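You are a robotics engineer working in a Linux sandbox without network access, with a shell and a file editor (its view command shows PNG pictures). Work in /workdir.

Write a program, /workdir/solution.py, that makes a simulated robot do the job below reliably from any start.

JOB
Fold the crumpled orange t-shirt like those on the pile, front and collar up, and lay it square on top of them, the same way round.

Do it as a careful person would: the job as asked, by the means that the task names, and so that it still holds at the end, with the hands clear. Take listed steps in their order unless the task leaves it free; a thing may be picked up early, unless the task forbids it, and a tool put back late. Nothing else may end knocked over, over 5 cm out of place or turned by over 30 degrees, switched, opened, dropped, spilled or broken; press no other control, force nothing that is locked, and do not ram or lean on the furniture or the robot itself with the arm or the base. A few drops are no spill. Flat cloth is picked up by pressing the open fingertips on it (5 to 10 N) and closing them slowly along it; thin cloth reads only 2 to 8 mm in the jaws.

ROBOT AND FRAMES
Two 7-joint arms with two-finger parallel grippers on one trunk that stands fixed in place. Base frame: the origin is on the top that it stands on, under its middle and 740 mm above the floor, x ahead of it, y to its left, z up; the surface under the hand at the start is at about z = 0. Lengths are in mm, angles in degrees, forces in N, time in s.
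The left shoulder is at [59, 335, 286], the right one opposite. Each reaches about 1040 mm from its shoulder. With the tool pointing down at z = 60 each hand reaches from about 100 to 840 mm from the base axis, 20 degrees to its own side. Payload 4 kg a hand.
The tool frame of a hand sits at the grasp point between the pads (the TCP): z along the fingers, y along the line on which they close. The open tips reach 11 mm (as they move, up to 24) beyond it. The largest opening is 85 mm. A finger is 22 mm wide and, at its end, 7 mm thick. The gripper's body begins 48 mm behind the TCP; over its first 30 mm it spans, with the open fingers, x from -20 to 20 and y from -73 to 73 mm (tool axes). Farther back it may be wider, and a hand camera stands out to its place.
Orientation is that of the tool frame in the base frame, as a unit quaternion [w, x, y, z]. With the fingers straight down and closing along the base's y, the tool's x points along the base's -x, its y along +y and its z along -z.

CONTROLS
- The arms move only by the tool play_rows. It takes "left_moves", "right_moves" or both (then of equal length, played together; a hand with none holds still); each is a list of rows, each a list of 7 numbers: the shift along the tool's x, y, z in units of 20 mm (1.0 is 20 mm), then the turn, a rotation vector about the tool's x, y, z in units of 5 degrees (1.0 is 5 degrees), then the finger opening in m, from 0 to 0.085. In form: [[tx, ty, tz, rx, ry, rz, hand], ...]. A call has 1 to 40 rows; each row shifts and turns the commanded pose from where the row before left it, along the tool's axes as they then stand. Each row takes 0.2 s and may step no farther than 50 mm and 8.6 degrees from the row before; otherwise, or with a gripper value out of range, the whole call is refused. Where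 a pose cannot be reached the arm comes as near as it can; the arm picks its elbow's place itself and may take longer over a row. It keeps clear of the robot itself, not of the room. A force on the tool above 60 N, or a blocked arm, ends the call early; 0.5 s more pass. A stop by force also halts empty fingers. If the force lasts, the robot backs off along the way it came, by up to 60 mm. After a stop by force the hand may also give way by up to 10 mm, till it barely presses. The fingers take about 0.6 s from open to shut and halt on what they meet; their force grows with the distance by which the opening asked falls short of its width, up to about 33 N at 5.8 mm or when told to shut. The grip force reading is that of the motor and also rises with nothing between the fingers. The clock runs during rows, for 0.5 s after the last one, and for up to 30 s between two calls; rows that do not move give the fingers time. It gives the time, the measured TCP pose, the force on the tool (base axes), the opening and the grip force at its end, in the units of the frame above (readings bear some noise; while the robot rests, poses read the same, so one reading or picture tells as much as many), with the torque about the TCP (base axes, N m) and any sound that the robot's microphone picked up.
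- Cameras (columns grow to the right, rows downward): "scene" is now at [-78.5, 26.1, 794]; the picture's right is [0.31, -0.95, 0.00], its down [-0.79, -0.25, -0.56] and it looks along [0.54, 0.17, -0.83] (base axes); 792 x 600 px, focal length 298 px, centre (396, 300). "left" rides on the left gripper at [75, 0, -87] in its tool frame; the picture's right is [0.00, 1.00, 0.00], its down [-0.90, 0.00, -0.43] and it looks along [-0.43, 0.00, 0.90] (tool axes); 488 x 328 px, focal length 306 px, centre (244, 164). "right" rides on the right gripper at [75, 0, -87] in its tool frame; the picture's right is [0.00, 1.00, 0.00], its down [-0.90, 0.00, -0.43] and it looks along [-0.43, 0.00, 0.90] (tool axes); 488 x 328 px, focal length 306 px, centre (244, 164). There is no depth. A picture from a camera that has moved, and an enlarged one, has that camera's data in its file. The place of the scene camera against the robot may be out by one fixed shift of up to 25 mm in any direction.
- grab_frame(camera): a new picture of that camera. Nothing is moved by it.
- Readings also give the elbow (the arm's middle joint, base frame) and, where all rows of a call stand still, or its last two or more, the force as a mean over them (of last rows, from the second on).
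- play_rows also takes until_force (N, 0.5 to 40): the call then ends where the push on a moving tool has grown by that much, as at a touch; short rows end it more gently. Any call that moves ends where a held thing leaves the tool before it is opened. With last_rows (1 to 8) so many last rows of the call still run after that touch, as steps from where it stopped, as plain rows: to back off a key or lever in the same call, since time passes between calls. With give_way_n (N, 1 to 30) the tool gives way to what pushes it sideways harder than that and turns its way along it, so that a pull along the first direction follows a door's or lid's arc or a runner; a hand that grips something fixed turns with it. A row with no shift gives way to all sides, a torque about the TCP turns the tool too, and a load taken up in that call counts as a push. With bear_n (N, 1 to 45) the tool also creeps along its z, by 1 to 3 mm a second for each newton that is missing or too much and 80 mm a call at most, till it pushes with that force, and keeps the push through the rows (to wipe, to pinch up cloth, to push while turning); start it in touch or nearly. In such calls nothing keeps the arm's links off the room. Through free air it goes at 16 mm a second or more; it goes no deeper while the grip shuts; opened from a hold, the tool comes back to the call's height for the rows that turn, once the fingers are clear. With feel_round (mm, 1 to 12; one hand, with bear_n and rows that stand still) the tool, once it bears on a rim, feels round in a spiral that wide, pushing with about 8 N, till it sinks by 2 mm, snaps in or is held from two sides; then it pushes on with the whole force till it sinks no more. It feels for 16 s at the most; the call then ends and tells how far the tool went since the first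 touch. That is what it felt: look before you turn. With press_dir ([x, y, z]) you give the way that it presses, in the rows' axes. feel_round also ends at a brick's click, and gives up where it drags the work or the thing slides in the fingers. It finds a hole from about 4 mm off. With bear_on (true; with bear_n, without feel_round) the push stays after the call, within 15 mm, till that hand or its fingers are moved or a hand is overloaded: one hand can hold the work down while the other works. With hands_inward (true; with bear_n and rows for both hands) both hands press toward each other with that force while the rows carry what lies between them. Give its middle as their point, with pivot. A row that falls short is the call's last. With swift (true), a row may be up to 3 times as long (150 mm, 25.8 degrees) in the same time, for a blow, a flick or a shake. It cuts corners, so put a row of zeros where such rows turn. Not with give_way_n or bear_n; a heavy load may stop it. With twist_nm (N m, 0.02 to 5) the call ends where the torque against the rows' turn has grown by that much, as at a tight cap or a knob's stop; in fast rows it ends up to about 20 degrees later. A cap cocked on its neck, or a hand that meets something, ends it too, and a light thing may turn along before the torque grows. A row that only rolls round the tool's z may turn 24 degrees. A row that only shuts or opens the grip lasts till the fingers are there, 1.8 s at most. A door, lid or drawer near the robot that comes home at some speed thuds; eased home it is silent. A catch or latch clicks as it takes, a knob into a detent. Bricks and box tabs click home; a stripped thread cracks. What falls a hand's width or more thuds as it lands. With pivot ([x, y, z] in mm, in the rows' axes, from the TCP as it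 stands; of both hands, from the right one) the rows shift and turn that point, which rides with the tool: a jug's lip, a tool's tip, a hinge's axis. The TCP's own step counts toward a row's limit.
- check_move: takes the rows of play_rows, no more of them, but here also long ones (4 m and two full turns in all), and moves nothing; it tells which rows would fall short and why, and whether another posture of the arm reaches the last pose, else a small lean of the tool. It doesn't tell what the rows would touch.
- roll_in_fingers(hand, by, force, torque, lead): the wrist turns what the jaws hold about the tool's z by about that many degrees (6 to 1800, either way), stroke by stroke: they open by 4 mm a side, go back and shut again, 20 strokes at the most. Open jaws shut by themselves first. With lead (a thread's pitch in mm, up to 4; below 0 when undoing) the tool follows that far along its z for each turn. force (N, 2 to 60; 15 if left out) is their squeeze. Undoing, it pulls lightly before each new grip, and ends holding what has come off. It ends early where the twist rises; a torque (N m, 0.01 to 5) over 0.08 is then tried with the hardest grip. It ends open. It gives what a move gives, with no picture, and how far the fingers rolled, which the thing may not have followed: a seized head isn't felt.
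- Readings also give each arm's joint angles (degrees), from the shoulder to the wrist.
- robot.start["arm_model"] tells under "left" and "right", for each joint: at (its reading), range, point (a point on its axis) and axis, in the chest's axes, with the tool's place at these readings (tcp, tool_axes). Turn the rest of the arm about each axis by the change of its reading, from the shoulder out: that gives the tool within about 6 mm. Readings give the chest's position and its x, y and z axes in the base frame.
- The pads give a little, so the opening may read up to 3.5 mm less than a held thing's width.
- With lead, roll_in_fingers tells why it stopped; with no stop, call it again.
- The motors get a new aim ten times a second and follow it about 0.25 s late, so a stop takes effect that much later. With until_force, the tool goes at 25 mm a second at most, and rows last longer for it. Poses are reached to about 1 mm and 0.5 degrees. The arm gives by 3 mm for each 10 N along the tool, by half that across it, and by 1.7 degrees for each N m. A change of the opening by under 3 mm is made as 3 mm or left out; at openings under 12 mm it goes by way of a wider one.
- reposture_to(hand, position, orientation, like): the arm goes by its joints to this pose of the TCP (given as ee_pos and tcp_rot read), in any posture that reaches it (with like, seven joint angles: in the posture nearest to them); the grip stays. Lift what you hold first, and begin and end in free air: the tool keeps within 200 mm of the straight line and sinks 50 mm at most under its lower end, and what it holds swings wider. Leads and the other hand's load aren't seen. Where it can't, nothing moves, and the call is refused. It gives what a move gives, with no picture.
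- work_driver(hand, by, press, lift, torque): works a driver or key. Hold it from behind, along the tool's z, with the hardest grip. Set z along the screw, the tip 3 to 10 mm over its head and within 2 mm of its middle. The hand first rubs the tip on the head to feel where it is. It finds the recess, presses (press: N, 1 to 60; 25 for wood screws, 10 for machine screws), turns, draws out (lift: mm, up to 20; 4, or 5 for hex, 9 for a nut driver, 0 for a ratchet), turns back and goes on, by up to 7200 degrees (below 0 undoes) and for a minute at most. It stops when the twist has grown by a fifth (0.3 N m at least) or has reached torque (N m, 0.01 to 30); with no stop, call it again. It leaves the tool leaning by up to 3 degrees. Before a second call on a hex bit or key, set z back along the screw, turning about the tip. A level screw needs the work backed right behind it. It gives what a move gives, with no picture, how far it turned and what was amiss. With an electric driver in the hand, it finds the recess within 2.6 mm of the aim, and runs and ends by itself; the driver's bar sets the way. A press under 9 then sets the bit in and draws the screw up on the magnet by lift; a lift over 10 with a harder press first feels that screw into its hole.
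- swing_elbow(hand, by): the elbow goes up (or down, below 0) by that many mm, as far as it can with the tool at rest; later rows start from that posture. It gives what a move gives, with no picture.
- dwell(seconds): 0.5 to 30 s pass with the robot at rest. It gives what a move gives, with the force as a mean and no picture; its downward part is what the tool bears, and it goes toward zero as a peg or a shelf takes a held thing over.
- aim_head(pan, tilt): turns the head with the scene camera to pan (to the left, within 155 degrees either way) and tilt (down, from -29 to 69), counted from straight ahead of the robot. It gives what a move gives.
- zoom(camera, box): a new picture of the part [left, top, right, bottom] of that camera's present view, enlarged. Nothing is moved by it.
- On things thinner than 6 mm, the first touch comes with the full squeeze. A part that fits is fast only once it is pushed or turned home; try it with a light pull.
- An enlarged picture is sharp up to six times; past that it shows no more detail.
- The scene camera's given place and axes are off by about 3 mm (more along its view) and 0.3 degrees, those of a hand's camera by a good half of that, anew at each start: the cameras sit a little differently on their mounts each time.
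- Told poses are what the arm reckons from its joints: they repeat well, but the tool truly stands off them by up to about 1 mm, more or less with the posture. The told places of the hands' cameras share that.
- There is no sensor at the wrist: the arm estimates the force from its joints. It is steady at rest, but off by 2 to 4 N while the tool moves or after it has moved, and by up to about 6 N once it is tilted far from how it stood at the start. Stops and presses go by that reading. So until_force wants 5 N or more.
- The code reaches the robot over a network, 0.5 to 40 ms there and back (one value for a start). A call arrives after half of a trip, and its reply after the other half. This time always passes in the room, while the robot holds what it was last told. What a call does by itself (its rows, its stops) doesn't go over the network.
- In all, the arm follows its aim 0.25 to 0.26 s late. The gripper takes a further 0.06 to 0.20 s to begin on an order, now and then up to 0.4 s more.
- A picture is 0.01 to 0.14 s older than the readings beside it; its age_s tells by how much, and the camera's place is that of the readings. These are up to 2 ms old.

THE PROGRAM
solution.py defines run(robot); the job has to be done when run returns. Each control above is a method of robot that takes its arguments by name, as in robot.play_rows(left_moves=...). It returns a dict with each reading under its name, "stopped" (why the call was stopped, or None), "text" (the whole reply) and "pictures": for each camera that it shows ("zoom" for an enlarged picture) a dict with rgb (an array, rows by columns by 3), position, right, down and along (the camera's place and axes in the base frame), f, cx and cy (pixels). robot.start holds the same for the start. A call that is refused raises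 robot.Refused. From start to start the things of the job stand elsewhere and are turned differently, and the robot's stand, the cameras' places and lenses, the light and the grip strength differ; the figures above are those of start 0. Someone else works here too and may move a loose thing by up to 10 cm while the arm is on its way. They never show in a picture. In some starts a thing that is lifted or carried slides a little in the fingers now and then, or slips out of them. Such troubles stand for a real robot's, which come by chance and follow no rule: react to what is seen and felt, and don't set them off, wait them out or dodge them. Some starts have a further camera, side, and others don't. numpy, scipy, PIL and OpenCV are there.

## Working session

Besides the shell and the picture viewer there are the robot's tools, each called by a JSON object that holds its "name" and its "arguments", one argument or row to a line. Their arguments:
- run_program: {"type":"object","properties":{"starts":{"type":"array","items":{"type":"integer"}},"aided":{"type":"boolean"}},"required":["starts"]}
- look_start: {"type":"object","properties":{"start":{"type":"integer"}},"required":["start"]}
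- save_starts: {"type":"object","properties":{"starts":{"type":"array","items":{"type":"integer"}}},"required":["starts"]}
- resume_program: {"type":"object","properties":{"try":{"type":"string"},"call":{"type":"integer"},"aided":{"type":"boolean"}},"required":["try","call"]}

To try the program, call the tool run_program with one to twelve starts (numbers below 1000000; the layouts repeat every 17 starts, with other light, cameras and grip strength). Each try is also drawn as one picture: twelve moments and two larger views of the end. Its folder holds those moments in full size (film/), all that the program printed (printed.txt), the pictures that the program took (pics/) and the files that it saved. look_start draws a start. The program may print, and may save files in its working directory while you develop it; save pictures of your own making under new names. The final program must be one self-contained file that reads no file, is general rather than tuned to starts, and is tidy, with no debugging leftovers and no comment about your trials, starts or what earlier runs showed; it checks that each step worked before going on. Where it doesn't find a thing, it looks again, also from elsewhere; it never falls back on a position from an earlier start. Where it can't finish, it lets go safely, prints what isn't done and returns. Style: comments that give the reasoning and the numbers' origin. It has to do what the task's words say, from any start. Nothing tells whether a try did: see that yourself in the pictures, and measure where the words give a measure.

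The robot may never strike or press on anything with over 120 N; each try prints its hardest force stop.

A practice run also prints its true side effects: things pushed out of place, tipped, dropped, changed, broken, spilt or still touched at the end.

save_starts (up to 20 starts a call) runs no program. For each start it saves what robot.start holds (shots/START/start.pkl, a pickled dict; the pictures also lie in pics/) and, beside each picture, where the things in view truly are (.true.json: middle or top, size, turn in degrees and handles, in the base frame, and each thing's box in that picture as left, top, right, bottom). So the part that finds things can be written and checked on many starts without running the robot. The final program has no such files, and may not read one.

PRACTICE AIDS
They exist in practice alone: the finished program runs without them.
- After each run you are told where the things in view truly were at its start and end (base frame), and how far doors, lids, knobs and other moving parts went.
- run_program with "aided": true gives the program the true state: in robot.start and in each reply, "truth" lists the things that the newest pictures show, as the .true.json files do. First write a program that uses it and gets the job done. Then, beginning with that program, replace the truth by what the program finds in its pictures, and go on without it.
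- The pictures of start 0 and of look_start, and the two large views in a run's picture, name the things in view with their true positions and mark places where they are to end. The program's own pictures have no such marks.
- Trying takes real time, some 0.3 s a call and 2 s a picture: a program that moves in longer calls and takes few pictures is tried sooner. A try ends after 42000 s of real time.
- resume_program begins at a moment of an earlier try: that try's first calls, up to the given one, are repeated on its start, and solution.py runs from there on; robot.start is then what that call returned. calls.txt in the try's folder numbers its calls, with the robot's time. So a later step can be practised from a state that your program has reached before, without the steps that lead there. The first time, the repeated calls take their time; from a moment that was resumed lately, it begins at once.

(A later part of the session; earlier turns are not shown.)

```bash
cd /workdir/dev; cat src/h_hands.py
```

```text
# ------------------------------------------------------------------ skills

def astride(grip, opening):
    """The pose in which a grip's inner finger stands in its place while the hand is open so far."""
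    inward, lean = inward_of(grip)
    slope = np.sin(np.radians(lean))
    corner = 9 * abs(np.sin(np.radians(dot(grip[4:6], unit(grip[3])))))     # a tipped finger stands on its corner
    # The outer finger, 7 mm thick, is aimed 1.5 mm into the table; the arm's give makes 5 N of that.
    return changed(grip, -inward * opening / 2, corner + max(grip[2], (opening + 7) * slope - 1.5) - opening / 2 * slope, opening)


def spanned(poses, span):
    """Poses of both hands, moved apart or together to this distance."""
    line = poses['left'][..., :2] - poses['right'][..., :2]
    shift = line * (span / length(line) - 1)[..., None] / 2
    return {h: poses[h] + np.concatenate([sign * shift, 0 * poses[h][..., 2:]], -1) for h, sign in pair(1)}


def bridge(start, end, bulge):
    """A way from some poses to others for hands that hold the shirt: up first, and never farther apart."""
    share = np.array([0, .15, .3, .5, .7, .85, 1])

    def between(a, b):
        return np.linspace(a, b, 21)[np.rint(20 * share).astype(int)]

    ways = {h: between(start[h], end[h]) for h in start}
    middle = np.mean([way[:, :2] for way in ways.values()], 0)
    middle += unit(bearing(middle)) * bulge * np.sin(np.pi * share)[:, None]
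    half = 0
    if len(ways) == 2:
        spans = [length(poses['left'][:2] - poses['right'][:2]) for poses in (start, end)]
        half = unit(90 + between(slant(start), slant(end))) * between(*spans)[:, None] / 2
    for hand, way in ways.items():
        way[:, :2] = middle + half * dict(pair(1))[hand]
        way[:, 2] = np.interp(share, (0, .5), (max(start[hand][2], CLEAR), end[hand][2]))
        way[:, 3] = heading(hand, way) + between(*[wrap(p[hand][3] - heading(hand, p[hand])) for p in (start, end)])
        way[:, 6] = 0
    return {h: list(way) for h, way in ways.items()}


class Hands:
    """Looking, pinching, leading the cloth and letting it go."""

    def __init__(self, robot):
        self.robot, self.arms, self.room, self.holding = robot, Arms(robot), None, []

    def view(self, hand):
        return View(self.robot.grab_frame(camera=hand)['pictures'][hand], hand, self.arms.pose)

    def sweep(self):
        """Views of the whole table, from poses near the robot and high above what stands there."""
        arms, views = self.arms, []
        arms.move({h: [changed(p, around(h, heading(h, p), 330) - p[:2], z=330)] for h, p in arms.pose.items()})
        for hand in HANDS:
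            arms.straighten(hand, lookout(hand, np.clip(heading(hand, arms.pose[hand]), -25, 25), 370, 440, 25))
        for place in [(a, 420, 510, 35) for a in (-50, 0, 45)] + [(a, 290, 450, 4) for a in (45, 0, -60)]:
            # The walls are not known yet, so the hands keep their lean: it holds the wrists back over the robot.
            arms.play(paced({h: np.array(arms.swing(h, lookout(h, *place))) for h in HANDS}, 46))
            views += [self.view(h) for h in HANDS]
        return views

    def effort(self, hand, poses):
        """The price of going to poses: about 0.05 a row."""
        now = self.arms.pose[hand]
        roll = wrap(poses[:, 3] - heading(hand, poses)) - wrap(now[3] - heading(hand, now))
        return length(poses[:, :3] - now[:3]) / 900 + abs(roll) / 160

    def look_at(self, points):
        """Bring one camera over the points and the other to where it sees the rest; the hands in that order."""
        options = {}
        for hand in HANDS:
            poses = vantages(hand, points[:, :2].mean(0))
            balls, strain = strain_of(hand, poses, self.room.walls)
            poses, balls, strain = (part[strain < LIMIT / 2] for part in (poses, balls, strain))
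            eye, rays, shown = sights(hand, poses, points)
            # Near and steep is best: then the unknown height of the cloth matters least.
            blur = (length(rays) / 500 + 4 * (length(rays[..., :2]) / rays[..., 2]) ** 2).mean(1)
            options[hand] = poses, balls, eye, rays, shown, strain + self.effort(hand, poses), blur
        scores = {h: cost + blur + 30 * (~shown).mean(1) for h, (*_, shown, cost, blur) in options.items()}
        first = min(HANDS, key=lambda h: scores[h].min() if len(scores[h]) else np.inf)
        second = OTHER[first]
        goal, goal_balls, goal_eye, goal_rays, seen = (part[scores[first].argmin()] for part in options[first][:5])
        poses, balls, eye, rays, shown, cost, blur = options[second]
        shown = shown & ~blocked(eye, rays, *covering(first, goal))
        seen = seen & ~blocked(goal_eye, goal_rays, *covering(second, poses))
        score = cost + blur / 8 + 2 * crowding(balls, goal_balls) + (20 * ~seen + 20 * ~(seen | shown) + ~shown).mean(1)
        self.arms.travel({first: goal, second: poses[score.argmin()]})
        return first, second

    def find_shirt(self, points, height=4):
        """Look at the shirt where it is expected; if it isn't all there, look where it goes on, or everywhere."""
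        views = []
        for _ in range(3):
            for hand in self.look_at(at(points, height)):
                views.append(self.view(hand))
                shirt = Shirt(views, self.room, height)
                if shirt.found and shirt.whole:
                    self.room.note(views[:1])
                    return shirt
            if not shirt.found:
                shirt = Shirt(self.sweep(), self.room, height)
                if not shirt.found:
                    raise Trouble('the orange shirt is nowhere in view')
            middle = shirt.outline.mean(0)
            points = middle + 1.25 * (shirt.outline[::20] - middle)
        return shirt

    def park(self, hand, others):
        """A pose for an idle hand, out of the way of the other one and of the cloth that hangs from that."""
        angle, radius, z = grid(range(-105, 106, 15), (270, 350, 430), (250, 350, 450)).T
        now = self.arms.pose[hand]
        poses = np.c_[around(hand, angle, radius), z, angle + np.clip(wrap(now[3] - heading(hand, now)), -90, 90),
                      unit(angle) * (z[:, None] - 250) / 8, np.full(len(z), OPEN)]
        balls, strain = strain_of(hand, poses, self.room.walls)
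        near = crowding(balls[:, None], posture(OTHER[hand], others)[0] * 1.) + excess(length(poses[:, None, :2] - others[:, :2]), 350, 120)
        return poses[np.argmin(strain + near.max(1) + self.effort(hand, poses))]

    def easiest(self, strokes, limit=2 * LIMIT):
        """The number of the stroke that strains the arms least, and that stroke with its tilts; None if none will do."""
        ratings = [rate(self.room, stroke) for stroke in strokes]
        choice = int(np.argmin([strain for strain, _ in ratings]))
        return (choice, ratings[choice][1]) if ratings[choice][0] < limit else None

    def approach(self, stroke, goals):
        """Bring hands to where a stroke begins, and an idle one out of its way."""
        for hand, poses in stroke.items():
            if OTHER[hand] not in stroke:
                along = np.concatenate([np.linspace(a, b, 5) for a, b in zip([goals[hand], *poses], poses)])
                goals[OTHER[hand]] = self.park(OTHER[hand], along)
        self.arms.travel(goals)

    def feel(self, hand):
        """Lower a hand till it touches; the height of its fingertips there."""
        now = self.arms.pose[hand]
        if not self.arms.play({hand: [changed(now, z=z) for z in np.arange(now[2] - 5, -12, -5)]}, until_force=6):
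            raise Trouble('a hand met nothing on its way down')
        return self.arms.pose[hand][2]

    def height_at(self, point):
        """The height of what stands at a point, by touch."""
        found = self.easiest([{h: pose(point, 40, camera, opening=20)[None]} for h in HANDS for camera in range(0, 180, 30)])
        if not found:
            raise Trouble('no hand reaches the pile')
        (hand, (probe,)), = found[1].items()
        self.approach(found[1], {hand: changed(probe, z=CLEAR)})
        height = self.feel(hand) - 9 * np.sin(np.radians(length(probe[4:6])))
        self.arms.move({hand: [changed(self.arms.pose[hand], z=height + CLEAR)]})
        return height

    def aim(self, hand, grip, shirt):
        """Check from close by that the shirt lies as it was seen, and set the grip on its edge anew."""
        view, (inward, lean) = self.view(hand), inward_of(grip)
        spots = grip[:2] + 1.8 * DISC
        depth = np.where(look_up(shirt.to_print, spots) > 30, look_up(shirt.depth, spots), 0)
        if all(np.mean(shown & (abs(depth) > 22) & ((cloth > .5) != (depth > 0))) > .05
               for cloth, shown in (view.sample(view.orange, at(spots, height)) for height in (8, 25, 45))):
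            raise Trouble('the shirt is not where it was seen')
        edge = grip[:2] - inward * (grip[6] - SPARE)
        spots = edge + turned(grid(range(-16, 17), (-7, 0, 7)), bearing(inward))
        cloth, shown = (part.reshape(-1, 3) for part in view.sample(view.orange, at(spots, 1 + lean)))
        first = np.argmax((cloth > .5).any(1))
        return changed(grip, inward * (first - 16)) if first and shown.all() else grip

    def pinch(self, shirt, stroke, heap):
        """Take hold at a stroke's grips: on edges of the cloth, or on a heap of unknown height."""
        grips = {h: poses[0] for h, poses in stroke.items()}
        self.approach(stroke, {h: over(grip) for h, grip in grips.items()})
        if heap:
            for hand in grips:
                self.feel(hand)
            rows = {h: [changed(self.arms.pose[h], opening=o) for o in np.linspace(grip[6], AJAR, 7)] for h, grip in grips.items()}
        else:
            grips = {h: self.aim(h, grip, shirt) for h, grip in grips.items()}
            rows = {h: [changed(astride(grip, o), opening=max(o, AJAR)) for o in np.linspace(grip[6], 0, 7)] for h, grip in grips.items()}
            self.arms.play({h: [changed(r[0], z=r[0][2] + up) for up in (62, 26, 7, 0)] for h, r in rows.items()})
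        self.holding = list(grips)
        if all(inward_of(grip)[1] < 3 for grip in grips.values()):
            self.arms.play(rows, bear_n=7)
        else:
            self.arms.play({h: r[1:] for h, r in rows.items()})
        self.shut()

    def shut(self):
        """The order to shut goes by itself, as one that follows hard on another may be lost.  The squeeze tells if it took."""
        slack = self.holding
        for openings in ((0,), (AJAR, 0), (AJAR, 0)):
            for opening in openings:
                self.arms.play({h: [changed(self.arms.pose[h], opening=opening)] for h in slack})
            self.check_hold()
            slack = [h for h in slack if self.arms.reading[h + '_finger_force'] < 12]
            if not slack:
                break

    def check_hold(self):
        if not all(self.arms.holds(h) for h in self.holding):
            raise Trouble('a hand holds no cloth')

    def carry(self, goals):
        """Bring the cloth to poses of the hands that hold it."""
        start, plans = {h: self.arms.pose[h] for h in goals}, []
        for bulge in (0, 70, -70, 140):
            plans.append(self.arms.plan(bridge(start, goals, bulge), 42))
            if plans[-1][1] < LIMIT / 2:
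                break
        tracks, strain = min(plans, key=lambda plan: plan[1])
        if strain > 2 * LIMIT:
            raise Trouble('no free way for the shirt')
        self.arms.play(tracks)
        self.check_hold()

    def span(self):
        return length(self.arms.pose['left'][:2] - self.arms.pose['right'][:2])

    def stretch(self, span):
        """Draw the hands apart to this span, or till the cloth between them is taut; the span to go on with."""
        if span - self.span() < 8:
            return span
        goals = spanned(self.arms.pose, span)
        count = int((span - self.span()) / 9) + 1
        taut = self.arms.play({h: np.linspace(self.arms.pose[h], goals[h], count + 1)[1:] for h in HANDS}, until_force=5)
        self.check_hold()
        return self.span() - 8 * taut

    def release(self, directions, opening, wipe):
        """Open with the trailing finger standing still, wipe on so far, and rise.

        Wiping smooths the tuft out and leaves nothing on the fingers, but it draws a loose flap along.
        """
        now, far = self.arms.pose, opening / 2 + wipe
        rows = [(opening / 4, 0), *[(d, 0) for d in np.linspace(opening / 2, far, 4)], (far, 35), (far, 70)]
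        self.arms.play({h: [changed(now[h], d * along, now[h][2] + up, np.clip(2 * d, 16, opening)) for d, up in rows]
                        for h, along in directions.items()})
        self.holding = []

    def lead(self, stroke, step, hang=None, span=None, opening=16, wipe=27):
        """Lead the cloth along a stroke in rows of `step` mm, and let it go.

        It is carried to the pose numbered `hang`, and there stretched to `span` at the most.
        """
        rest = {h: poses[hang or 1:] for h, poses in stroke.items()}
        if hang:
            if hang > 1:
                self.arms.move({h: list(poses[1:hang]) for h, poses in stroke.items()}, step)
            if span:
                rest = spanned(rest, min(span, self.span()))
            self.carry({h: poses[0] for h, poses in rest.items()})
            if span:
                rest = spanned(rest, self.stretch(span))
            rest = {h: poses[1:] for h, poses in rest.items()}
        self.arms.move({h: list(poses) for h, poses in rest.items()}, step)
        self.check_hold()
        self.release({h: unit(bearing(poses[-1] - poses[-2])) for h, poses in stroke.items()}, opening, wipe)

    def let_go(self):
        """After trouble: set down what is still held, open, and lift the hands clear."""
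        arms = self.arms
        held = [h for h in self.holding if arms.holds(h)]
        self.holding = []
        steps = [lambda: arms.move({h: [changed(arms.pose[h], z=min(arms.pose[h][2], CLEAR))] for h in held})] if held else []
        steps += [lambda: arms.play({h: [changed(p, opening=max(p[6], THIN))] for h, p in arms.pose.items()}),
                  lambda: arms.move({h: [changed(p, z=max(p[2], 1.5 * CLEAR))] for h, p in arms.pose.items()})]
        for step in steps:
            try:
                step()
            except Trouble as trouble:
                print('while letting go:', trouble)

    def push(self, pile, shift):
        """Slide the pile by the sides of the open fingers, set against its lowest shirt."""
        along, options = unit(bearing(shift)), []
        # The fingers are 22 mm wide.  They lean back, so that the gripper stays clear of the upper shirts.
        contact = -along * (abs(along) @ pile.size / 2 + 12)
        spots = to_world(pile.frame, np.array([contact - 22 * along, contact + shift]))
        ahead = pile.frame[2] + bearing(shift)
        for hand, flip, lean, sideways in ((h, f, l, s) for h in HANDS for f in (0, 180) for l in (12, 24, 36, 48) for s in (0, 7, -7, 14, -14)):
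            poses = np.array([pose(spot, 10 + abs(sideways) * .8, ahead + flip, turned((lean, sideways), ahead), OPEN) for spot in spots])
            strain = strain_of(hand, np.linspace(*poses, 5), self.room.walls)[1].max()
            options.append((strain + abs(lean - 24) / 12 + abs(sideways) / 4, hand, poses))
        strain, hand, poses = min(options, key=lambda option: option[0])
        if strain > 2 * LIMIT:
            raise Trouble('the pile cannot be pushed from there')
        self.approach({hand: poses}, {hand: changed(poses[0], z=poses[0, 2] + CLEAR)})
        back = changed(poses[1], -22 * unit(ahead))
        for goal, step in ((poses[0], 30), (poses[1], 12), (back, 20), (changed(back, z=CLEAR), 45)):
            now = self.arms.pose[hand]
            self.arms.play({hand: paced({hand: np.array([now, [*goal[:3], *now[3:]]])}, step)[hand][1:]})
```

```bash
cd /workdir/dev; cat src/i_job.py; cat dbg.py build.sh
```

```text
# --------------------------------------------------------------------- job
STEPS = 60         # a shirt takes about ten steps; the rest leaves room to start over several times


class Job:
    """Looks at the shirt, does the step that its state calls for, and looks again."""

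    def __init__(self, robot):
        self.hands, self.chance = Hands(robot), np.random.default_rng(0)
        self.room = self.pile = self.layout = None
        self.expected = None            # points that the shirt should now cover
        self.done = ['drop']            # the strokes since it was last a heap
        self.frame = None               # the frame in which the last one ended
        self.misses = 0                 # steps in a row that went wrong
        self.displaced = np.zeros(2)    # how far the hands have slid the pile from its place

    def survey(self):
        views = self.hands.sweep()
        self.room = self.hands.room = Room(views)
        self.hands.arms.walls = self.room.walls
        shirt, outline = Shirt(views, self.room, 20), self.room.pile_outline()
        if not shirt.found or outline is None:
            raise Trouble('the shirt or the pile was not found')
        self.expected = shirt.outline[::20]
        top = self.hands.height_at(rectangle(outline, 0)[0][:2])
        if top < 10:
            raise Trouble('the pile is not where it was seen')
        self.pile = self.find_pile(outline, top)
        self.layout = Layout(self.room, self.pile)

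    def find_pile(self, outline, top):
        """Measure the pile near an outline; look wider if it is not all there."""
        for scale in (1.3, 2.2, 3):
            middle = outline.mean(0)
            view = self.hands.view(self.hands.look_at(at(middle + scale * (border(outline, 60) - middle), top))[0])
            pile = self.room.measure_pile(view, outline, top)
            if pile:
                self.room.note([view])
                return pile
        raise Trouble('the pile was not found')

    def do(self, name, shirt, options, shape, limit=2 * LIMIT, **how):
        """Do the easiest of some strokes, each given with the frame in which it leaves that shape; False if none will do."""
        found = self.hands.easiest([stroke for stroke, _ in options], limit)
        if not found:
            return False
        stroke, frame = found[1], options[found[0]][1]
        self.expected = shirt.outline[::20]
        self.hands.pinch(shirt, stroke, name == 'heap')
        # Should the cloth slip from here on, it lies anyhow between the two places.
        self.expected = np.r_[self.expected, to_world(frame, shape)]
        self.done = ['drop'] if name == 'heap' else self.done + ['drop']
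        self.hands.lead(stroke, **how)
        self.done[-1], self.frame, self.expected = name, frame, to_world(frame, shape)
        return True

    # Unfolding.  Whatever point a shirt hangs from, its lowest point is a sleeve or a hem corner.  Hung from that,
    # the lowest is the one diagonally opposite.  Held by these two, it shows a third; held by two neighbours,
    # it falls open.

    def drag(self, name, shirt, grips):
        options = [(joined({h: [g]}, put(frame, drag(h))), frame) for g in grips for h, frame in self.layout.drags.items()]
        return self.do(name, shirt, options, DRAGGED, step=42, hang=1)

    def drag_heap(self, shirt):
        spots = grid(*[range(-250, 251, 25)] * 2) + shirt.outline.mean(0)
        spots = self.chance.permutation(spots[look_up(shirt.depth, spots) > min(30, shirt.depth.max() / 3)])[:12]
        heights = 12 + self.pile.top * look_up(filled(self.pile.outline()), spots)
        return self.drag('heap', shirt, [pose(spot, z, a + 90, 2 * unit(a), 60) for spot, z in zip(spots, heights) for a in (0, 90)])

    def drag_tip(self, shirt):
        if self.done[-1] != 'heap':
            return False
        tip = shirt.farthest(self.frame[:2])
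        return self.drag('tip', shirt, [grip(tip, shirt.inward(tip) + turn) for turn in (0, -25, 25)])

    def spread(self, shirt):
        if self.done[-1] == 'tip':
            trailing = shirt.farthest(self.frame[:2])
            tips, span = (trailing, shirt.farthest(trailing)), 380      # slack, so that the free tips hang out
        elif self.done[-1] in ('spread', 'hem', 'turn') and self.done.count('spread') < 6:
            tips, span = shirt.neighbours(self.frame), 470              # from cuff to cuff
        else:
            return False
        frame = self.layout.spread
        lay = put(frame, spread(self.layout.spread_side, span))
        options = [(joined({h: [grip(tip, shirt.inward(tip) + turn)] for h, tip, turn in zip(hands, tips, turns)}, lay), frame)
                   for hands in (HANDS, HANDS[::-1]) for turns in grid(*[(0, -25, 25)] * 2)]
        return self.do('spread', shirt, options, SPREAD, step=32, hang=1, span=span)

    # Laying it flat and face down.  Which face a lay by the hem leaves up depends on which corner the left hand
    # takes.  If the arms would have to cross for that, the shirt is first turned by spreading it from one side.

    def hem_stroke(self, frame, side, *edges):
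        return joined(put(frame, take_hem(side, *edges)), put(self.layout.flat, lay_by_hem(-self.layout.side)))

    def lay_by_hem(self, shirt, frame, half, side, limit):
        edges = [-shirt.edge(frame, 1, -1, s * (half - 10)) for _, s in pair(side)]
        return self.do('hem', shirt, [(self.hem_stroke(frame, side, half, edges), self.layout.flat)], FLAT, limit,
                       step=30, hang=1, span=2 * HEM - 24)

    def turn(self, shirt, frame, sides, corner):
        """Spread it from one of these sides, so that the left hand can then take the hem's corner on side `corner`."""
        options, place, side = [], self.layout.spread, self.layout.spread_side
        for held, (sleeve_hand, s) in ((held, sleeve) for held in sides for sleeve in pair(side)):
            stroke = joined(put(frame, shirt.side_grips(frame, held, sleeve_hand)), put(place, spread(side, 335)))
            # The side that is held ends on side s of the shirt's new frame.
            then = self.hem_stroke(sideways(place, -s), corner * held * s)
            options.append((rate(self.room, stroke)[0] + rate(self.room, then)[0], stroke))
        strain, stroke = min(options, key=lambda option: option[0])
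        return strain < 2 * LIMIT and self.do('turn', shirt, [(stroke, place)], SPREAD, step=32, hang=1, span=335)

    def flatten(self, shirt):
        """If the hem lies open, bring the shirt nearer to lying flat and face down; once it does, begin to fold."""
        hem = shirt.hem()
        if not hem or len(self.done) > 18:
            return False
        frame, misfit = shirt.fit(BODY, hem[0])
        laid = self.done[-1] == 'hem'
        if laid and misfit > 30:                   # it was not held by its true corners
            return False
        corner = self.layout.side if shirt.shows_print else -self.layout.side
        # A sleeve that is tucked under would show on the front.  It falls out when the shirt hangs from the other one.
        out = [s for s in (1, -1) if max(s * to_local(frame, shirt.outline)[:, 0]) > HEM + 12]
        tucked = len(out) < 2 and self.done.count('turn') < 3
        if misfit < 14 and not shirt.shows_print and not tucked and self.layout.handy(frame):
            if self.fold_side(shirt, frame, 1, self.pile.body[0] / 2):
                return True
        if not (laid and tucked) and self.lay_by_hem(shirt, *hem, corner, LIMIT if self.done[-1] == 'turn' else LIMIT / 2):
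            return True
        if misfit < 30 and any(self.turn(shirt, frame, sides, corner) for sides in (out or (1, -1), (1, -1))):
            return True
        return any(self.lay_by_hem(shirt, *hem, side, limit) for limit in (LIMIT, 2 * LIMIT) for side in (corner, -corner))

    # Folding and stacking.

    def fold_side(self, shirt, frame, side, half_width):
        options = [(put(frame, fold_side(shirt.side_grips(frame, side, h), side, half_width, 8)), frame) for h in HANDS]
        return self.do('side', shirt, options, FLAT, step=25, opening=32, wipe=6)

    def halve(self, shirt, frame, size):
        """Fold the strip in half, after drawing it nearer if that makes the rest easier."""
        side, half_span, frame = -self.layout.side, size[0] / 2 - 16, moved(frame, 0, -size[1] / 2)
        distance = min(TOWS, key=lambda d: self.layout.finishing(frame, d))
        if distance and self.done[-2:] != ['tow'] * 2:
            return self.do('tow', shirt, [(put(frame, tow(side, half_span, distance)), moved(frame, 0, -distance))], STRIP, step=25)
        edges = [shirt.edge(frame, 1, 1, s * half_span) for _, s in pair(side)]
        return self.do('half', shirt, [(put(frame, fold_in_half(side, half_span, edges, 10)), frame)], STRIP, step=32)

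    def slide_pile(self, shift):
        before = self.pile
        self.hands.push(before, shift)
        self.pile = Pile(moved(before.frame, *shift), before.size, before.top)
        try:
            self.pile = self.find_pile(self.pile.outline(), before.top)
        finally:
            self.displaced += self.pile.frame[:2] - before.frame[:2]

    def stack(self, shirt, frame, size):
        side, half_span = self.layout.side, size[0] / 2 - 22
        self.pile = self.find_pile(self.pile.outline(), self.pile.top)
        shift = self.layout.pile_place(self.pile, side)[1]
        if shift.any():
            self.slide_pile(shift)
        stroke = joined(put(frame, take_packet(side, half_span, size[1])),
                        put(self.pile.frame, lay_packet(side, half_span, size[1], self.pile.top)))
        return self.do('stack', shirt, [(stroke, self.pile.frame)], self.pile.local(60),
                       step=22, hang=3, span=2 * half_span + 4, opening=45, wipe=0)

    def fold(self, shirt):
        """Do the next fold if the shirt lies as the last one should have left it."""
        if self.done[-1] not in ('side', 'tow', 'half'):
            return False
        width, long = self.pile.body
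        frame, size, stray = shirt.squared(self.frame[2])
        if stray < 20 and abs(size[0] - width) < 24:
            if self.done[-1] == 'half':
                return shirt.shows_print and abs(size[1] - long) < 18 and self.stack(shirt, moved(frame, 0, 0, 180), size)
            return abs(size[1] - NECK[1]) < 24 and self.halve(shirt, frame, size)
        frame, misfit = shirt.fit(BODY[BODY[:, 0] < 60], self.frame)
        off = np.array([shirt.edge(frame, 0, 1, y) for y in range(30, 370, 30)]) - width / 2
        # The second fold makes up half of the first one's error: both the width and the collar's place count.
        return misfit < 16 and abs(off).max() < 18 and self.fold_side(shirt, frame, -1, width / 2 - np.median(off) / 2)

    def neat(self, shirt):
        """Whether the shirt lies square on the pile, print up and the right way round."""
        pile = self.pile
        frame, size, stray = shirt.squared(pile.frame[2])
        corners = to_local(pile.frame, to_world(frame, box(size[0] / 2, -size[1] / 2, size[1] / 2)))
        beside = self.room.foreign(shirt.views[:1], pile.top)[0] & (shirt.depth > -60)
        return (shirt.shows_print and to_local(frame, shirt.print)[:, 1].mean() < 0 and stray < 15 and not beside.any()
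                and abs(size - pile.size + (0, 8)).max() < 22 and abs(corners - pile.local()).max() < 23)

    def step(self):
        """One look and one stroke; tells whether the shirt lies neatly on the pile."""
        if not self.layout:
            self.survey()
        stacked = self.done[-1] == 'stack'
        shirt = self.hands.find_shirt(self.expected, 4 + stacked * (self.pile.top + 4))
        if stacked and self.neat(shirt):
            return True
        if self.layout.outdated():
            with suppress(Trouble):                # the shirt may hide part of it
                self.pile = self.find_pile(self.pile.outline(), self.pile.top)
            self.layout = Layout(self.room, self.pile)
        actions = self.fold, self.flatten, self.spread, self.drag_tip, self.drag_heap
        if not any(action(shirt) for action in actions[-1 if self.misses > 2 else 0:]):
            raise Trouble('the shirt lies out of reach')
        return False

    def restore_pile(self, stacked):
        """Slide the pile back to its place.  With the shirt on top, that shows how far it went."""
        def middle():
            shirt = self.hands.find_shirt(to_world(self.pile.frame, self.pile.local(60)), self.pile.top + 8)
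            return shirt.squared(self.pile.frame[2])[0]

        for _ in range(3):
            if length(self.displaced) < 25:
                return True
            back = turned(-self.displaced, -self.pile.frame[2])
            back *= abs(back) == abs(back).max()
            try:
                if not stacked:
                    self.slide_pile(back)
                    continue
                before = middle()
                self.hands.push(self.pile, back)
                self.pile.frame = moved(self.pile.frame, *back)
                went = middle() - before
                self.pile.frame = moved(self.pile.frame, *-back) + went
                self.displaced += went[:2]
            except Trouble as trouble:
                print('While sliding the pile back:', trouble)
                self.hands.let_go()
        return length(self.displaced) < 25


def run(robot):
    job, stacked = Job(robot), False
    for _ in range(STEPS):
        try:
            stacked, job.misses = job.step(), 0
        except Trouble as trouble:
            print('Trying again:', trouble)
            job.misses += 1
            job.hands.let_go()
        if stacked or job.misses > 8:
            break
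    if not job.restore_pile(stacked):
        print('Not done: the pile is not back in its place.')
    if not stacked:
        print('Not done: the shirt does not lie folded and square on the pile.')

# ---- dev only
import builtins, time, pickle, zlib, base64, inspect
_log = open('log.txt', 'w'); _t0 = time.time(); _c = [time.process_time(), 0]
def print(*a, **k): builtins.print(*a, file=_log, flush=True)
np.set_printoptions(precision=0, suppress=True, linewidth=200)
class Spy:
    def __init__(s, r): s.r = r; s.start = r.start; s.Refused = r.Refused; s.last = {}
    def __getattr__(s, n):
        def f(**k):
            cpu = time.process_time() - _c[0]; r = getattr(s.r, n)(**k); _c[1] += 1
            if n in ('grab_frame', 'zoom'):
                T = r.get('truth', []) or []
                t = [t for t in T if t['name'] == 'small t-shirt']
                print(f"#{_c[1]} pic {k['camera']} cpu{cpu:.1f}", *([] if not t else ['own', np.array(t[0]['own_corners'], int).tolist(), 'neck', t[0]['neck'], 'open', t[0]['lies_open'], 'top', t[0]['top_z']]))
                for t in T:
                    key = t['name'] + str(t['centre'][2] > 20)
                    if t['name'] != 'small t-shirt' and (key not in s.last or length(np.subtract(s.last[key], t['centre'])) > 2):
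                        s.last[key] = t['centre']; print('   thing', {a: b for a, b in t.items() if a != 'box'})
            elif 't' in r:
                rows = len(k.get('left_moves') or k.get('right_moves') or [])
                who = [x.function for x in inspect.stack(0)[1:6] if x.function not in ('play', 'move', 'travel', '<lambda>')][0]
                print(f"#{_c[1]} [{time.time()-_t0:.0f}s t={r['t']} cpu{cpu:.1f}] {who}{rows} {(r['stopped'] or '')[:120]}", ' | '.join(
                    f"{[round(x) for x in r[h+'_ee_pos']]} F{[round(x) for x in r[h+'_contact_force']]} o{r[h+'_opening']} g{round(r[h+'_finger_force'])} q{[round(x) for x in r.get(h+'_joint angles',[])]}" for h in HANDS).replace(', ', ','))
            _c[0] = time.process_time()
            return r
        return f
def _dump(job):
    R = job.room
    d = dict(job={k: v for k, v in vars(job).items() if k not in ('hands', 'room', 'pile', 'layout')}, pile=vars(job.pile), pose=job.hands.arms.pose,
             layout={k: v for k, v in vars(job.layout).items() if k not in ('room', 'pile')}, room={k: getattr(R, k) for k in ('corners', 'walls', 'things', 'blind')})
    open(f'state_{_c[1]}.txt', 'w').write(base64.b64encode(zlib.compress(pickle.dumps(d))).decode())
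def _restore(job, text):
    d = pickle.loads(zlib.decompress(base64.b64decode(text))); vars(job).update(d['job'])
    R = job.room = job.hands.room = object.__new__(Room); vars(R).update(d['room']); R.top = filled(R.corners); R.to_edge = distance_to(~R.top) - distance_to(R.top)
    R.outlines = [cv2.convexHull(o.astype(np.float32))[:, 0].astype(float) for o in outlines(R.things, 2500)]
    R.to_things = distance_to(np.any([R.blind] + [filled(o) for o in R.outlines], 0)); job.hands.arms.walls = R.walls
    d['pile'].pop('body', 0); job.pile = Pile(**d['pile']); L = job.layout = object.__new__(Layout); vars(L).update(d['layout'], room=R, pile=job.pile)
_step = Job.step
CAP = 520
class Capped(Exception): pass
def _logged_step(job):
    if job.hands.arms.reading['t'] - _T0[0] > CAP: raise Capped
    if not job.layout: job.survey()
    _dump(job); print(f'== step after call {_c[1]}', 'things', [(o.mean(0), round(area(o) / 100)) for o in job.room.outlines], job.done[-3:]); return _step(job)
Job.step = _logged_step
_survey = Job.survey; _T0 = [0]
def _logged_survey(job):
    if 'STATE' in globals(): _c[1] = STATE_CALL; _T0[0] = job.hands.arms.reading['t']; return _restore(job, STATE)
    _survey(job); print('pile', vars(job.pile))
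Job.survey = _logged_survey
_layout = Layout.__init__
def _logged_layout(L, *a):
    _layout(L, *a); print('layout', {k: v for k, v in vars(L).items() if k not in ('room', 'pile')})
Layout.__init__ = _logged_layout
_do = Job.do
def _logged_do(self, name, shirt, options, shape, *a, **k):
    print(f"-- do ['{name}'] t={self.hands.arms.reading['t']} rating", round(min(rate(self.room, o)[0] for o, _ in options), 1))
    r = _do(self, name, shirt, options, shape, *a, **k)
    if not r: print('   (too hard)')
    return r
Job.do = _logged_do
def _tell(cls, name):
    f = getattr(cls, name)
    def g(self, *a, **k):
        r = f(self, *a, **k); print('  ', name, vars(r) if isinstance(r, Pile) else np.round(r, 1) if isinstance(r, float) else [np.round(x) for x in r] if isinstance(r, tuple) else r, *(['print'] if getattr(self, 'shows_print', 0) else [])); return r
    g.__wrapped__ = f; setattr(cls, name, g)
for _n in ('hem', 'fit', 'squared'): _tell(Shirt, _n)
_tell(Layout, 'handy'); _tell(Job, 'neat'); _tell(Job, 'find_pile'); _tell(Hands, 'height_at'); _tell(Job, 'restore_pile')
_aim = Hands.aim
def _logged_aim(self, hand, grip, shirt):
    g = _aim(self, hand, grip, shirt); print('   aim', hand, g, 'moved', round(dot(g[:2] - grip[:2], inward_of(grip)[0]))); return g
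Hands.aim = _logged_aim
_find = Hands.find_shirt
def _logged_find(self, points, height=4):
    n = _c[1]; s = _find(self, points, height)
    open(f'shirt_{_c[1]}.txt', 'w').write(' '.join(f'{x:.0f}' for x in s.outline[::2].ravel()))
    if height > 20 or (s.shows_print and area(s.outline) < 50000 and s.squared.__wrapped__(s, 0)[2] < 25):
        for h in HANDS:
            v = self.view(h); sl = (at(s.outline, height) - v.eye) @ v.axes.T; uv = v.centre + v.focal * sl[:, :2] / sl[:, 2:]
            b = np.clip(np.r_[uv.min(0) - 25, uv.max(0) + 25], 0, (488, 328, 488, 328))
            if b[2] - b[0] > 40 and b[3] - b[1] > 40: self.robot.zoom(camera=h, box=[int(x) for x in b])
    return s
Hands.find_shirt = _logged_find
_run = run
def run(robot):
    try: _run(Spy(robot))
    except Capped: print('capped')
    except Exception:
        import traceback; print(traceback.format_exc()); raise
#!/bin/bash
# build.sh [try call [patch.py]]
cd /workdir; cat dev/src/*_*.py > solution.py
[ -n "$3" ] && cat $3 >> solution.py
cat dev/dbg.py >> solution.py
[ -n "$2" ] && echo "STATE_CALL = $2; STATE = '$(cat runs/$1/state_$2.txt)'" >> solution.py
python3 -m py_compile solution.py && wc -l solution.py
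```

```bash
cd /workdir/dev; cat why.py; echo ------; cat fake.py; echo ------; cat t8.py; echo -----; cat off.py; echo ----; cat t8all.sh; cat sub.py; ls keep keep/0 | head -40; ls ../runs | tail -20; nproc
```

```text
import numpy as np
def why(S, tracks, walls):
    out = []
    B = {h: S.strain_of(h, np.atleast_2d(t), walls) for h, t in tracks.items()}
    for h, t in tracks.items():
        t = np.atleast_2d(t); i = B[h][1].argmax(); p = t[i]
        balls, s0, (fore, bends) = S.posture(h, p); x, y, z = S.tool_axes(p); line = balls[5] - S.SHOULDER[h]
        roll = np.degrees(np.arctan2(fore @ y, fore @ x))
        wall = min([(off - balls[:, :2] @ n - S.BALLS - S.STRAY).min() for n, off in walls] + [999])
        out.append(f"{h} row {i}/{len(t)} {p} strain {B[h][1][i]:.1f} (joints {s0:.1f}) reach {S.length(line):.0f} radius {S.length(line[:2]):.0f} bends {bends} roll {roll:.0f} up {z[2]-fore[2]:.2f} wall {wall:.0f}")
    if len(tracks) == 2:
        c = S.crowding(B['left'][0], B['right'][0]); out.append(f'crowd {c.max():.1f} at {c.argmax()}')
    return '\n      '.join(out)
------
"""kinematic stand-in for the robot, with the least-norm IK that the simulator uses"""
import numpy as np, pickle, inspect
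from scipy.spatial.transform import Rotation as Rot
from kin import Arm
H = ('left', 'right')
def seg(a, b, n): return np.linspace(a, b, n)
class Fake:
    class Refused(Exception): pass
    def __init__(s, k, walls=()):
        s.start = pickle.load(open(f'/workdir/shots/{k}/start.pkl', 'rb')); s.r = {a: b for a, b in s.start.items() if a not in ('pictures', 'arm_model')}; s.hook = None
        s.A = {h: Arm(s.start, h) for h in H}; s.q = {h: np.array(s.start[h + '_joint angles'], float) for h in H}; s.walls = walls; s.notes = []; s.repost = 0; s.P = {}
        for h in H: s.put(h, *s.get(h))
    def get(s, h):
        q = s.r[h + '_tcp_rot']; return np.array(s.r[h + '_ee_pos'], float), Rot.from_quat([*q[1:], q[0]])
    def put(s, h, p, R):
        s.q[h], e, a, P = s.A[h].ik(p, R.as_matrix(), s.q[h], it=4, pull=0)
        if e > 3: s.q[h], e, a, P = s.A[h].ik(p, R.as_matrix(), s.q[h], it=20, pull=0)
        z = R.as_matrix()[:, 2]; w = p - 310 * z
        s.P[h] = np.r_[seg(P[1], P[3], 6)[2:], seg(P[3], w, 5)[1:], seg(w, p - 95 * z, 4)[1:]]
        q = R.as_quat(); s.r = dict(s.r); s.r[h + '_ee_pos'] = p.tolist(); s.r[h + '_tcp_rot'] = [q[3], *q[:3]]
        s.r[h + '_joint angles'] = s.q[h].tolist(); s.r[h + '_elbow'] = P[3].tolist(); return e
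    def play_rows(s, **k):
        n = len(k.get('left_moves') or k['right_moves']); assert n <= 40; wall = arm = lim = 999; err = 0
        for i in range(n):
            for h in H:
                if h + '_moves' not in k: continue
                r = np.array(k[h + '_moves'][i]); p, R = s.get(h)
                if np.linalg.norm(r[:3]) * 20 > 50 or np.linalg.norm(r[3:6]) * 5 > 8.6: raise s.Refused(f'row too long {r}')
                err = max(err, s.put(h, p + R.apply(r[:3] * 20), R * Rot.from_rotvec(r[3:6] * 5, degrees=True))); s.r[h + '_opening'] = max(r[6] * 1000, 2.); s.r[h + '_finger_force'] = 33.
                L = s.A[h].lim; m = np.minimum(s.q[h] - L[:, 0], L[:, 1] - s.q[h])
                if m.min() < lim: lim, which = m.min(), f'{h[0]}{m.argmin() + 1}'
                for nrm, off in s.walls: wall = min(wall, off - (s.P[h][:, :2] @ nrm).max() - 48)
            arm = min(arm, np.linalg.norm(s.P['left'][:, None] - s.P['right'], axis=-1).min() - 92)
            if 'until_force' in k and n > 12 and len(k) == 2 and p[2] < 66: s.r['stopped'] = 'touch'; break
        else: s.r['stopped'] = None
        who = [x.function for x in inspect.stack(0)[1:8] if x.function not in ('play', 'move', 'travel', '<lambda>')][0]
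        s.notes.append((who, wall, arm, lim, which, err)); s.r['t'] = round(s.r['t'] + n * .2 + .5, 1); return s.r
    def reposture_to(s, hand, position, orientation, like):
        s.q[hand] = np.array(like); s.put(hand, np.array(position), Rot.from_quat([*orientation[1:], orientation[0]])); s.r['t'] += 3; s.repost += 1
        assert abs(s.q[hand] - like).max() < 6, (s.q[hand], like); return s.r
    def dwell(s, seconds): s.r = dict(s.r); s.r['t'] += seconds; return s.r
    def grab_frame(s, camera):
        p, R = s.get(camera); M = R.as_matrix()
        pic = dict(position=p + M @ [75, 0, -87], right=M[:, 1], down=M @ [-.9017, 0, -.4323], along=M @ [-.4323, 0, .9017], f=306., cx=244., cy=164., rgb=np.zeros((328, 488, 3), 'u1'))
        if s.hook: pic['rgb'] = s.hook(pic)
        return dict(s.r, pictures={camera: pic})
------
"""whole program on a kinematic robot with scripted silhouettes"""
from off import *
from fake import Fake
import time, inspect, os
from why import why
S, g = build('[a-i]'); np.set_printoptions(precision=0, suppress=True, linewidth=250)
k = int(sys.argv[1]); faceup = len(sys.argv) > 2
fr = {0: (655, 484, 46), 14: (619, 448, 46), 2: (129, -555, -89), 9: (79, -505, -89)}[k]
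V = sweep_views(S, f'keep/{k}'); R = S.Room(V)
W = dict(pile=np.array(fr, float), shirt=S.Shirt(V, R, 20).outline, pr=None, z=4)
PR = np.array([(-35, -90), (35, -90), (0, -10)], float)
def hook(pic):
    im = np.full((328, 488, 3), (150, 140, 125), 'u1')
    rays = S.at(np.moveaxis(np.indices((328, 488))[::-1], 0, -1) - (243.5, 163.5), 306) @ np.array([pic['right'], pic['down'], pic['along']])
    def draw(poly, z, c):
        xy = pic['position'][:2] - rays[..., :2] * (pic['position'][2] - z) / np.minimum(rays[..., 2:], -1)
        im[S.look_up(S.filled(poly), xy)] = c
    if k in (2, 9): draw(max(R.outlines, key=S.area), 20, (110, 130, 145))
    draw(S.to_world(W['pile'], S.box(92, -110, 110)), 38, (50, 90, 50)); draw(S.to_world(W['pile'], PR), 42, (200, 200, 200))
    draw(W['shirt'], W['z'], (170, 110, 40))
    if W['pr'] is not None: draw(W['pr'], W['z'], (200, 200, 200))
    return im
robot = Fake(k, R.walls); robot.hook = hook
sweep = S.Hands.sweep
def sw(self): sweep(self); return V
S.Hands.sweep = sw
FULL = np.r_[S.HALF_OUTLINE, S.HALF_OUTLINE[-2:0:-1] * (-1, 1)]
do = S.Job.do; rate = g['rate']; plan = S.Arms.plan; worst = []
def pl(self, *a, **kw):
    r = plan(self, *a, **kw); worst.append(round(float(r[1]), 1))
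    if r[1] > float(os.environ.get('WHY', 999)) and (len(worst) < 2 or abs(worst[-2] - worst[-1]) > 1): print('   WHY', inspect.stack()[2].function, worst[-1], why(S, {h: r[0].get(h, self.pose[h]) for h in S.HANDS}, self.walls))
    return r
S.Arms.plan = pl
def notes():
    N = robot.notes; out = ''
    if N:
        for i, n in ((1, 'wall'), (2, 'arm'), (3, 'lim')): m = min(N, key=lambda x: x[i]); out += f' {n} {m[i]:.0f}({m[0]}{m[4] if i == 3 else ""})'
        out += f' err {max(n[5] for n in N):.0f} repost {robot.repost}'
    N.clear(); robot.repost = 0; return out
def pf(job, name, shirt, options, shape, *a, **kw):
    global faceup
    L = job.layout; t = robot.r['t']; c = time.process_time(); print('   look', worst, notes()); worst.clear()
    rs = [rate(job.room, o)[0] for o, _ in options]
    ok = do(job, name, shirt, options, shape, *a, **kw)
    print(name, ok, 'rating', round(min(rs), 1), 'plans', worst, 't', t, '->', robot.r['t'], 'cpu', round(time.process_time() - c, 1), notes()); worst.clear()
    if not ok: return ok
    W['pr'] = None
    if name in ('heap', 'tip'):
        n = 290 if name == 'heap' else 470
        W['shirt'] = S.to_world(job.frame, np.array([(0, -20), (70, 120), (80, n - 70), (-50, n), (-80, n - 150), (-50, 80)]))
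    elif name == 'spread':
        W['shirt'] = S.to_world(L.spread, np.array([(-205, -15), (0, 50), (205, -15), (110, 220), (135, 250), (110, 330), (10, 290), (-170, 130)] if kw['span'] == 380 else [(-235, -10), (235, -10), (230, 60), (160, 70), (160, 325), (-160, 320), (-160, 70), (-230, 60)]))
    elif name in ('hem', 'turn'):
        st = options[0][0]; new = L.flat
        if name == 'turn':
            hh = min(S.HANDS, key=lambda h: S.to_local(W['f'], st[h][0][:2])[1]); new = S.sideways(L.spread, np.sign(S.to_local(L.spread, st[hh][-1][:2])[0]))
        if 'f' in W and S.to_local(W['f'], st['left'][0][:2])[0] * S.to_local(new, st['left'][-1][:2])[0] < 0: faceup = not faceup
        W['shirt'] = S.to_world(new, FULL); W['f'] = new
        if faceup: W['pr'] = S.to_world(new, PR + (0, 330))
    elif name == 'side':
        loc = S.to_local(job.frame, S.border(W['shirt'], 5)); s = 1 if loc[:, 0].max() > 120 else -1; loc[:, 0] = s * np.minimum(s * loc[:, 0], 92); W['shirt'] = S.to_world(job.frame, loc)
    elif name == 'tow': W['shirt'] = W['shirt'] + (options[0][0]['left'][1] - options[0][0]['left'][0])[:2]
    elif name == 'half': W['shirt'] = S.to_world(job.frame, S.box(92, 0, 215)); W['pr'] = S.to_world(S.moved(job.frame, 0, 108, 180), PR); W['z'] = 8
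    elif name == 'stack':
        W['shirt'] = S.to_world(W['pile'], S.box(94, -112, 112)); W['pr'] = S.to_world(W['pile'], PR); W['z'] = 50
    return ok
S.Job.do = pf
push = S.Hands.push
def pu(self, pile, shift):
    push(self, pile, shift); print('push', shift, worst, robot.r['t'], notes()); worst.clear(); d = S.turned(shift, W['pile'][2]); W['pile'][:2] += d
    if W['z'] > 30: W['shirt'] = W['shirt'] + d; W['pr'] = W['pr'] + d
S.Hands.push = pu
lay = S.Layout.__init__
def ly(L, *a): lay(L, *a); print(vars(L.pile), {k: v for k, v in vars(L).items() if k not in ('room', 'pile')})
S.Layout.__init__ = ly
g['STEPS'] = int(os.environ.get('N', 14)); mp = S.Room.measure_pile; ims = []
def m2(self, view, near, top):
    r = mp(self, view, near, top)
    if r is None and os.environ.get('PIC'): ims.append((view.colour * (.4 + .6 * view.valid[..., None])).astype('u1')[..., ::-1]); print(view.eye, top); mont(ims, 'm.png', 3, 488, 328)
    return r
S.Room.measure_pile = m2
S.run(robot); print('end', robot.r['t'], time.process_time(), W['pile'], notes())
-----
import sys, glob, json, numpy as np, cv2, re, importlib
sys.path.insert(0, '/workdir/dev')
from load import load
from mont import mont
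def build(*parts):
    src = ''.join(open(f).read() for p in parts for f in sorted(glob.glob(f'/workdir/dev/src/{p}_*.py')))
    g = {}; exec(compile(src, 'sol', 'exec'), g); import types; return types.SimpleNamespace(**g), g
def sweep_views(S, d):
    fs = sorted(f for f in glob.glob(d + '/pics/*.png') if '000_' not in f); out = []
    P = ((-50, 420, 510, 35), (0, 420, 510, 35), (45, 420, 510, 35), (45, 290, 450, 10), (0, 290, 450, 10), (-60, 290, 450, 10))
    for i, f in enumerate(fs):
        hd, r, z, lean = P[i // 2]
        poses = {h: S.pose(S.around(h, hd, r), z, hd, S.unit(hd) * lean, 85) for h in S.HANDS}
        out.append(S.View(load(f), 'left' if 'left' in f else 'right', poses))
    return out
def show(a):
    "plan -> x up, y left"
    return np.ascontiguousarray(np.swapaxes(a, 0, 1)[::-1, ::-1])
----
(for a in "0 u" "2 u" "9 u" "14"; do python3 t8.py $a > /tmp/t8_${a% *}.txt 2>&1 & done; wait); for k in 0 2 9 14; do echo "## $k"; sed 's/np.float64//g; s/array//g' /tmp/t8_$k.txt | cut -c1-260; done
def sub(f, *pairs):
    f = '/workdir/dev/' + f; s = open(f).read()
    for a, b in zip(pairs[::2], pairs[1::2]):
        assert s.count(a) == 1, (f, a, s.count(a)); s = s.replace(a, b)
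    open(f, 'w').write(s)
def cut(f, a, b, new):
    f = '/workdir/dev/' + f; s = open(f).read(); assert s.count(a) == 1, (f, a, s.count(a))
    i = s.index(a); j = s.index(b, i + 1) if b else len(s); open(f, 'w').write(s[:i] + new + s[j:])
keep:
0
14
2
9

keep/0:
log.txt
pics
021_start19
021_start2
021_start21
021_start29
021_start3
021_start5
021_start6
021_start9
022_start0
022_start1
022_start11
022_start14
022_start19
022_start2
022_start21
022_start29
022_start3
022_start5
022_start6
022_start9
2
```

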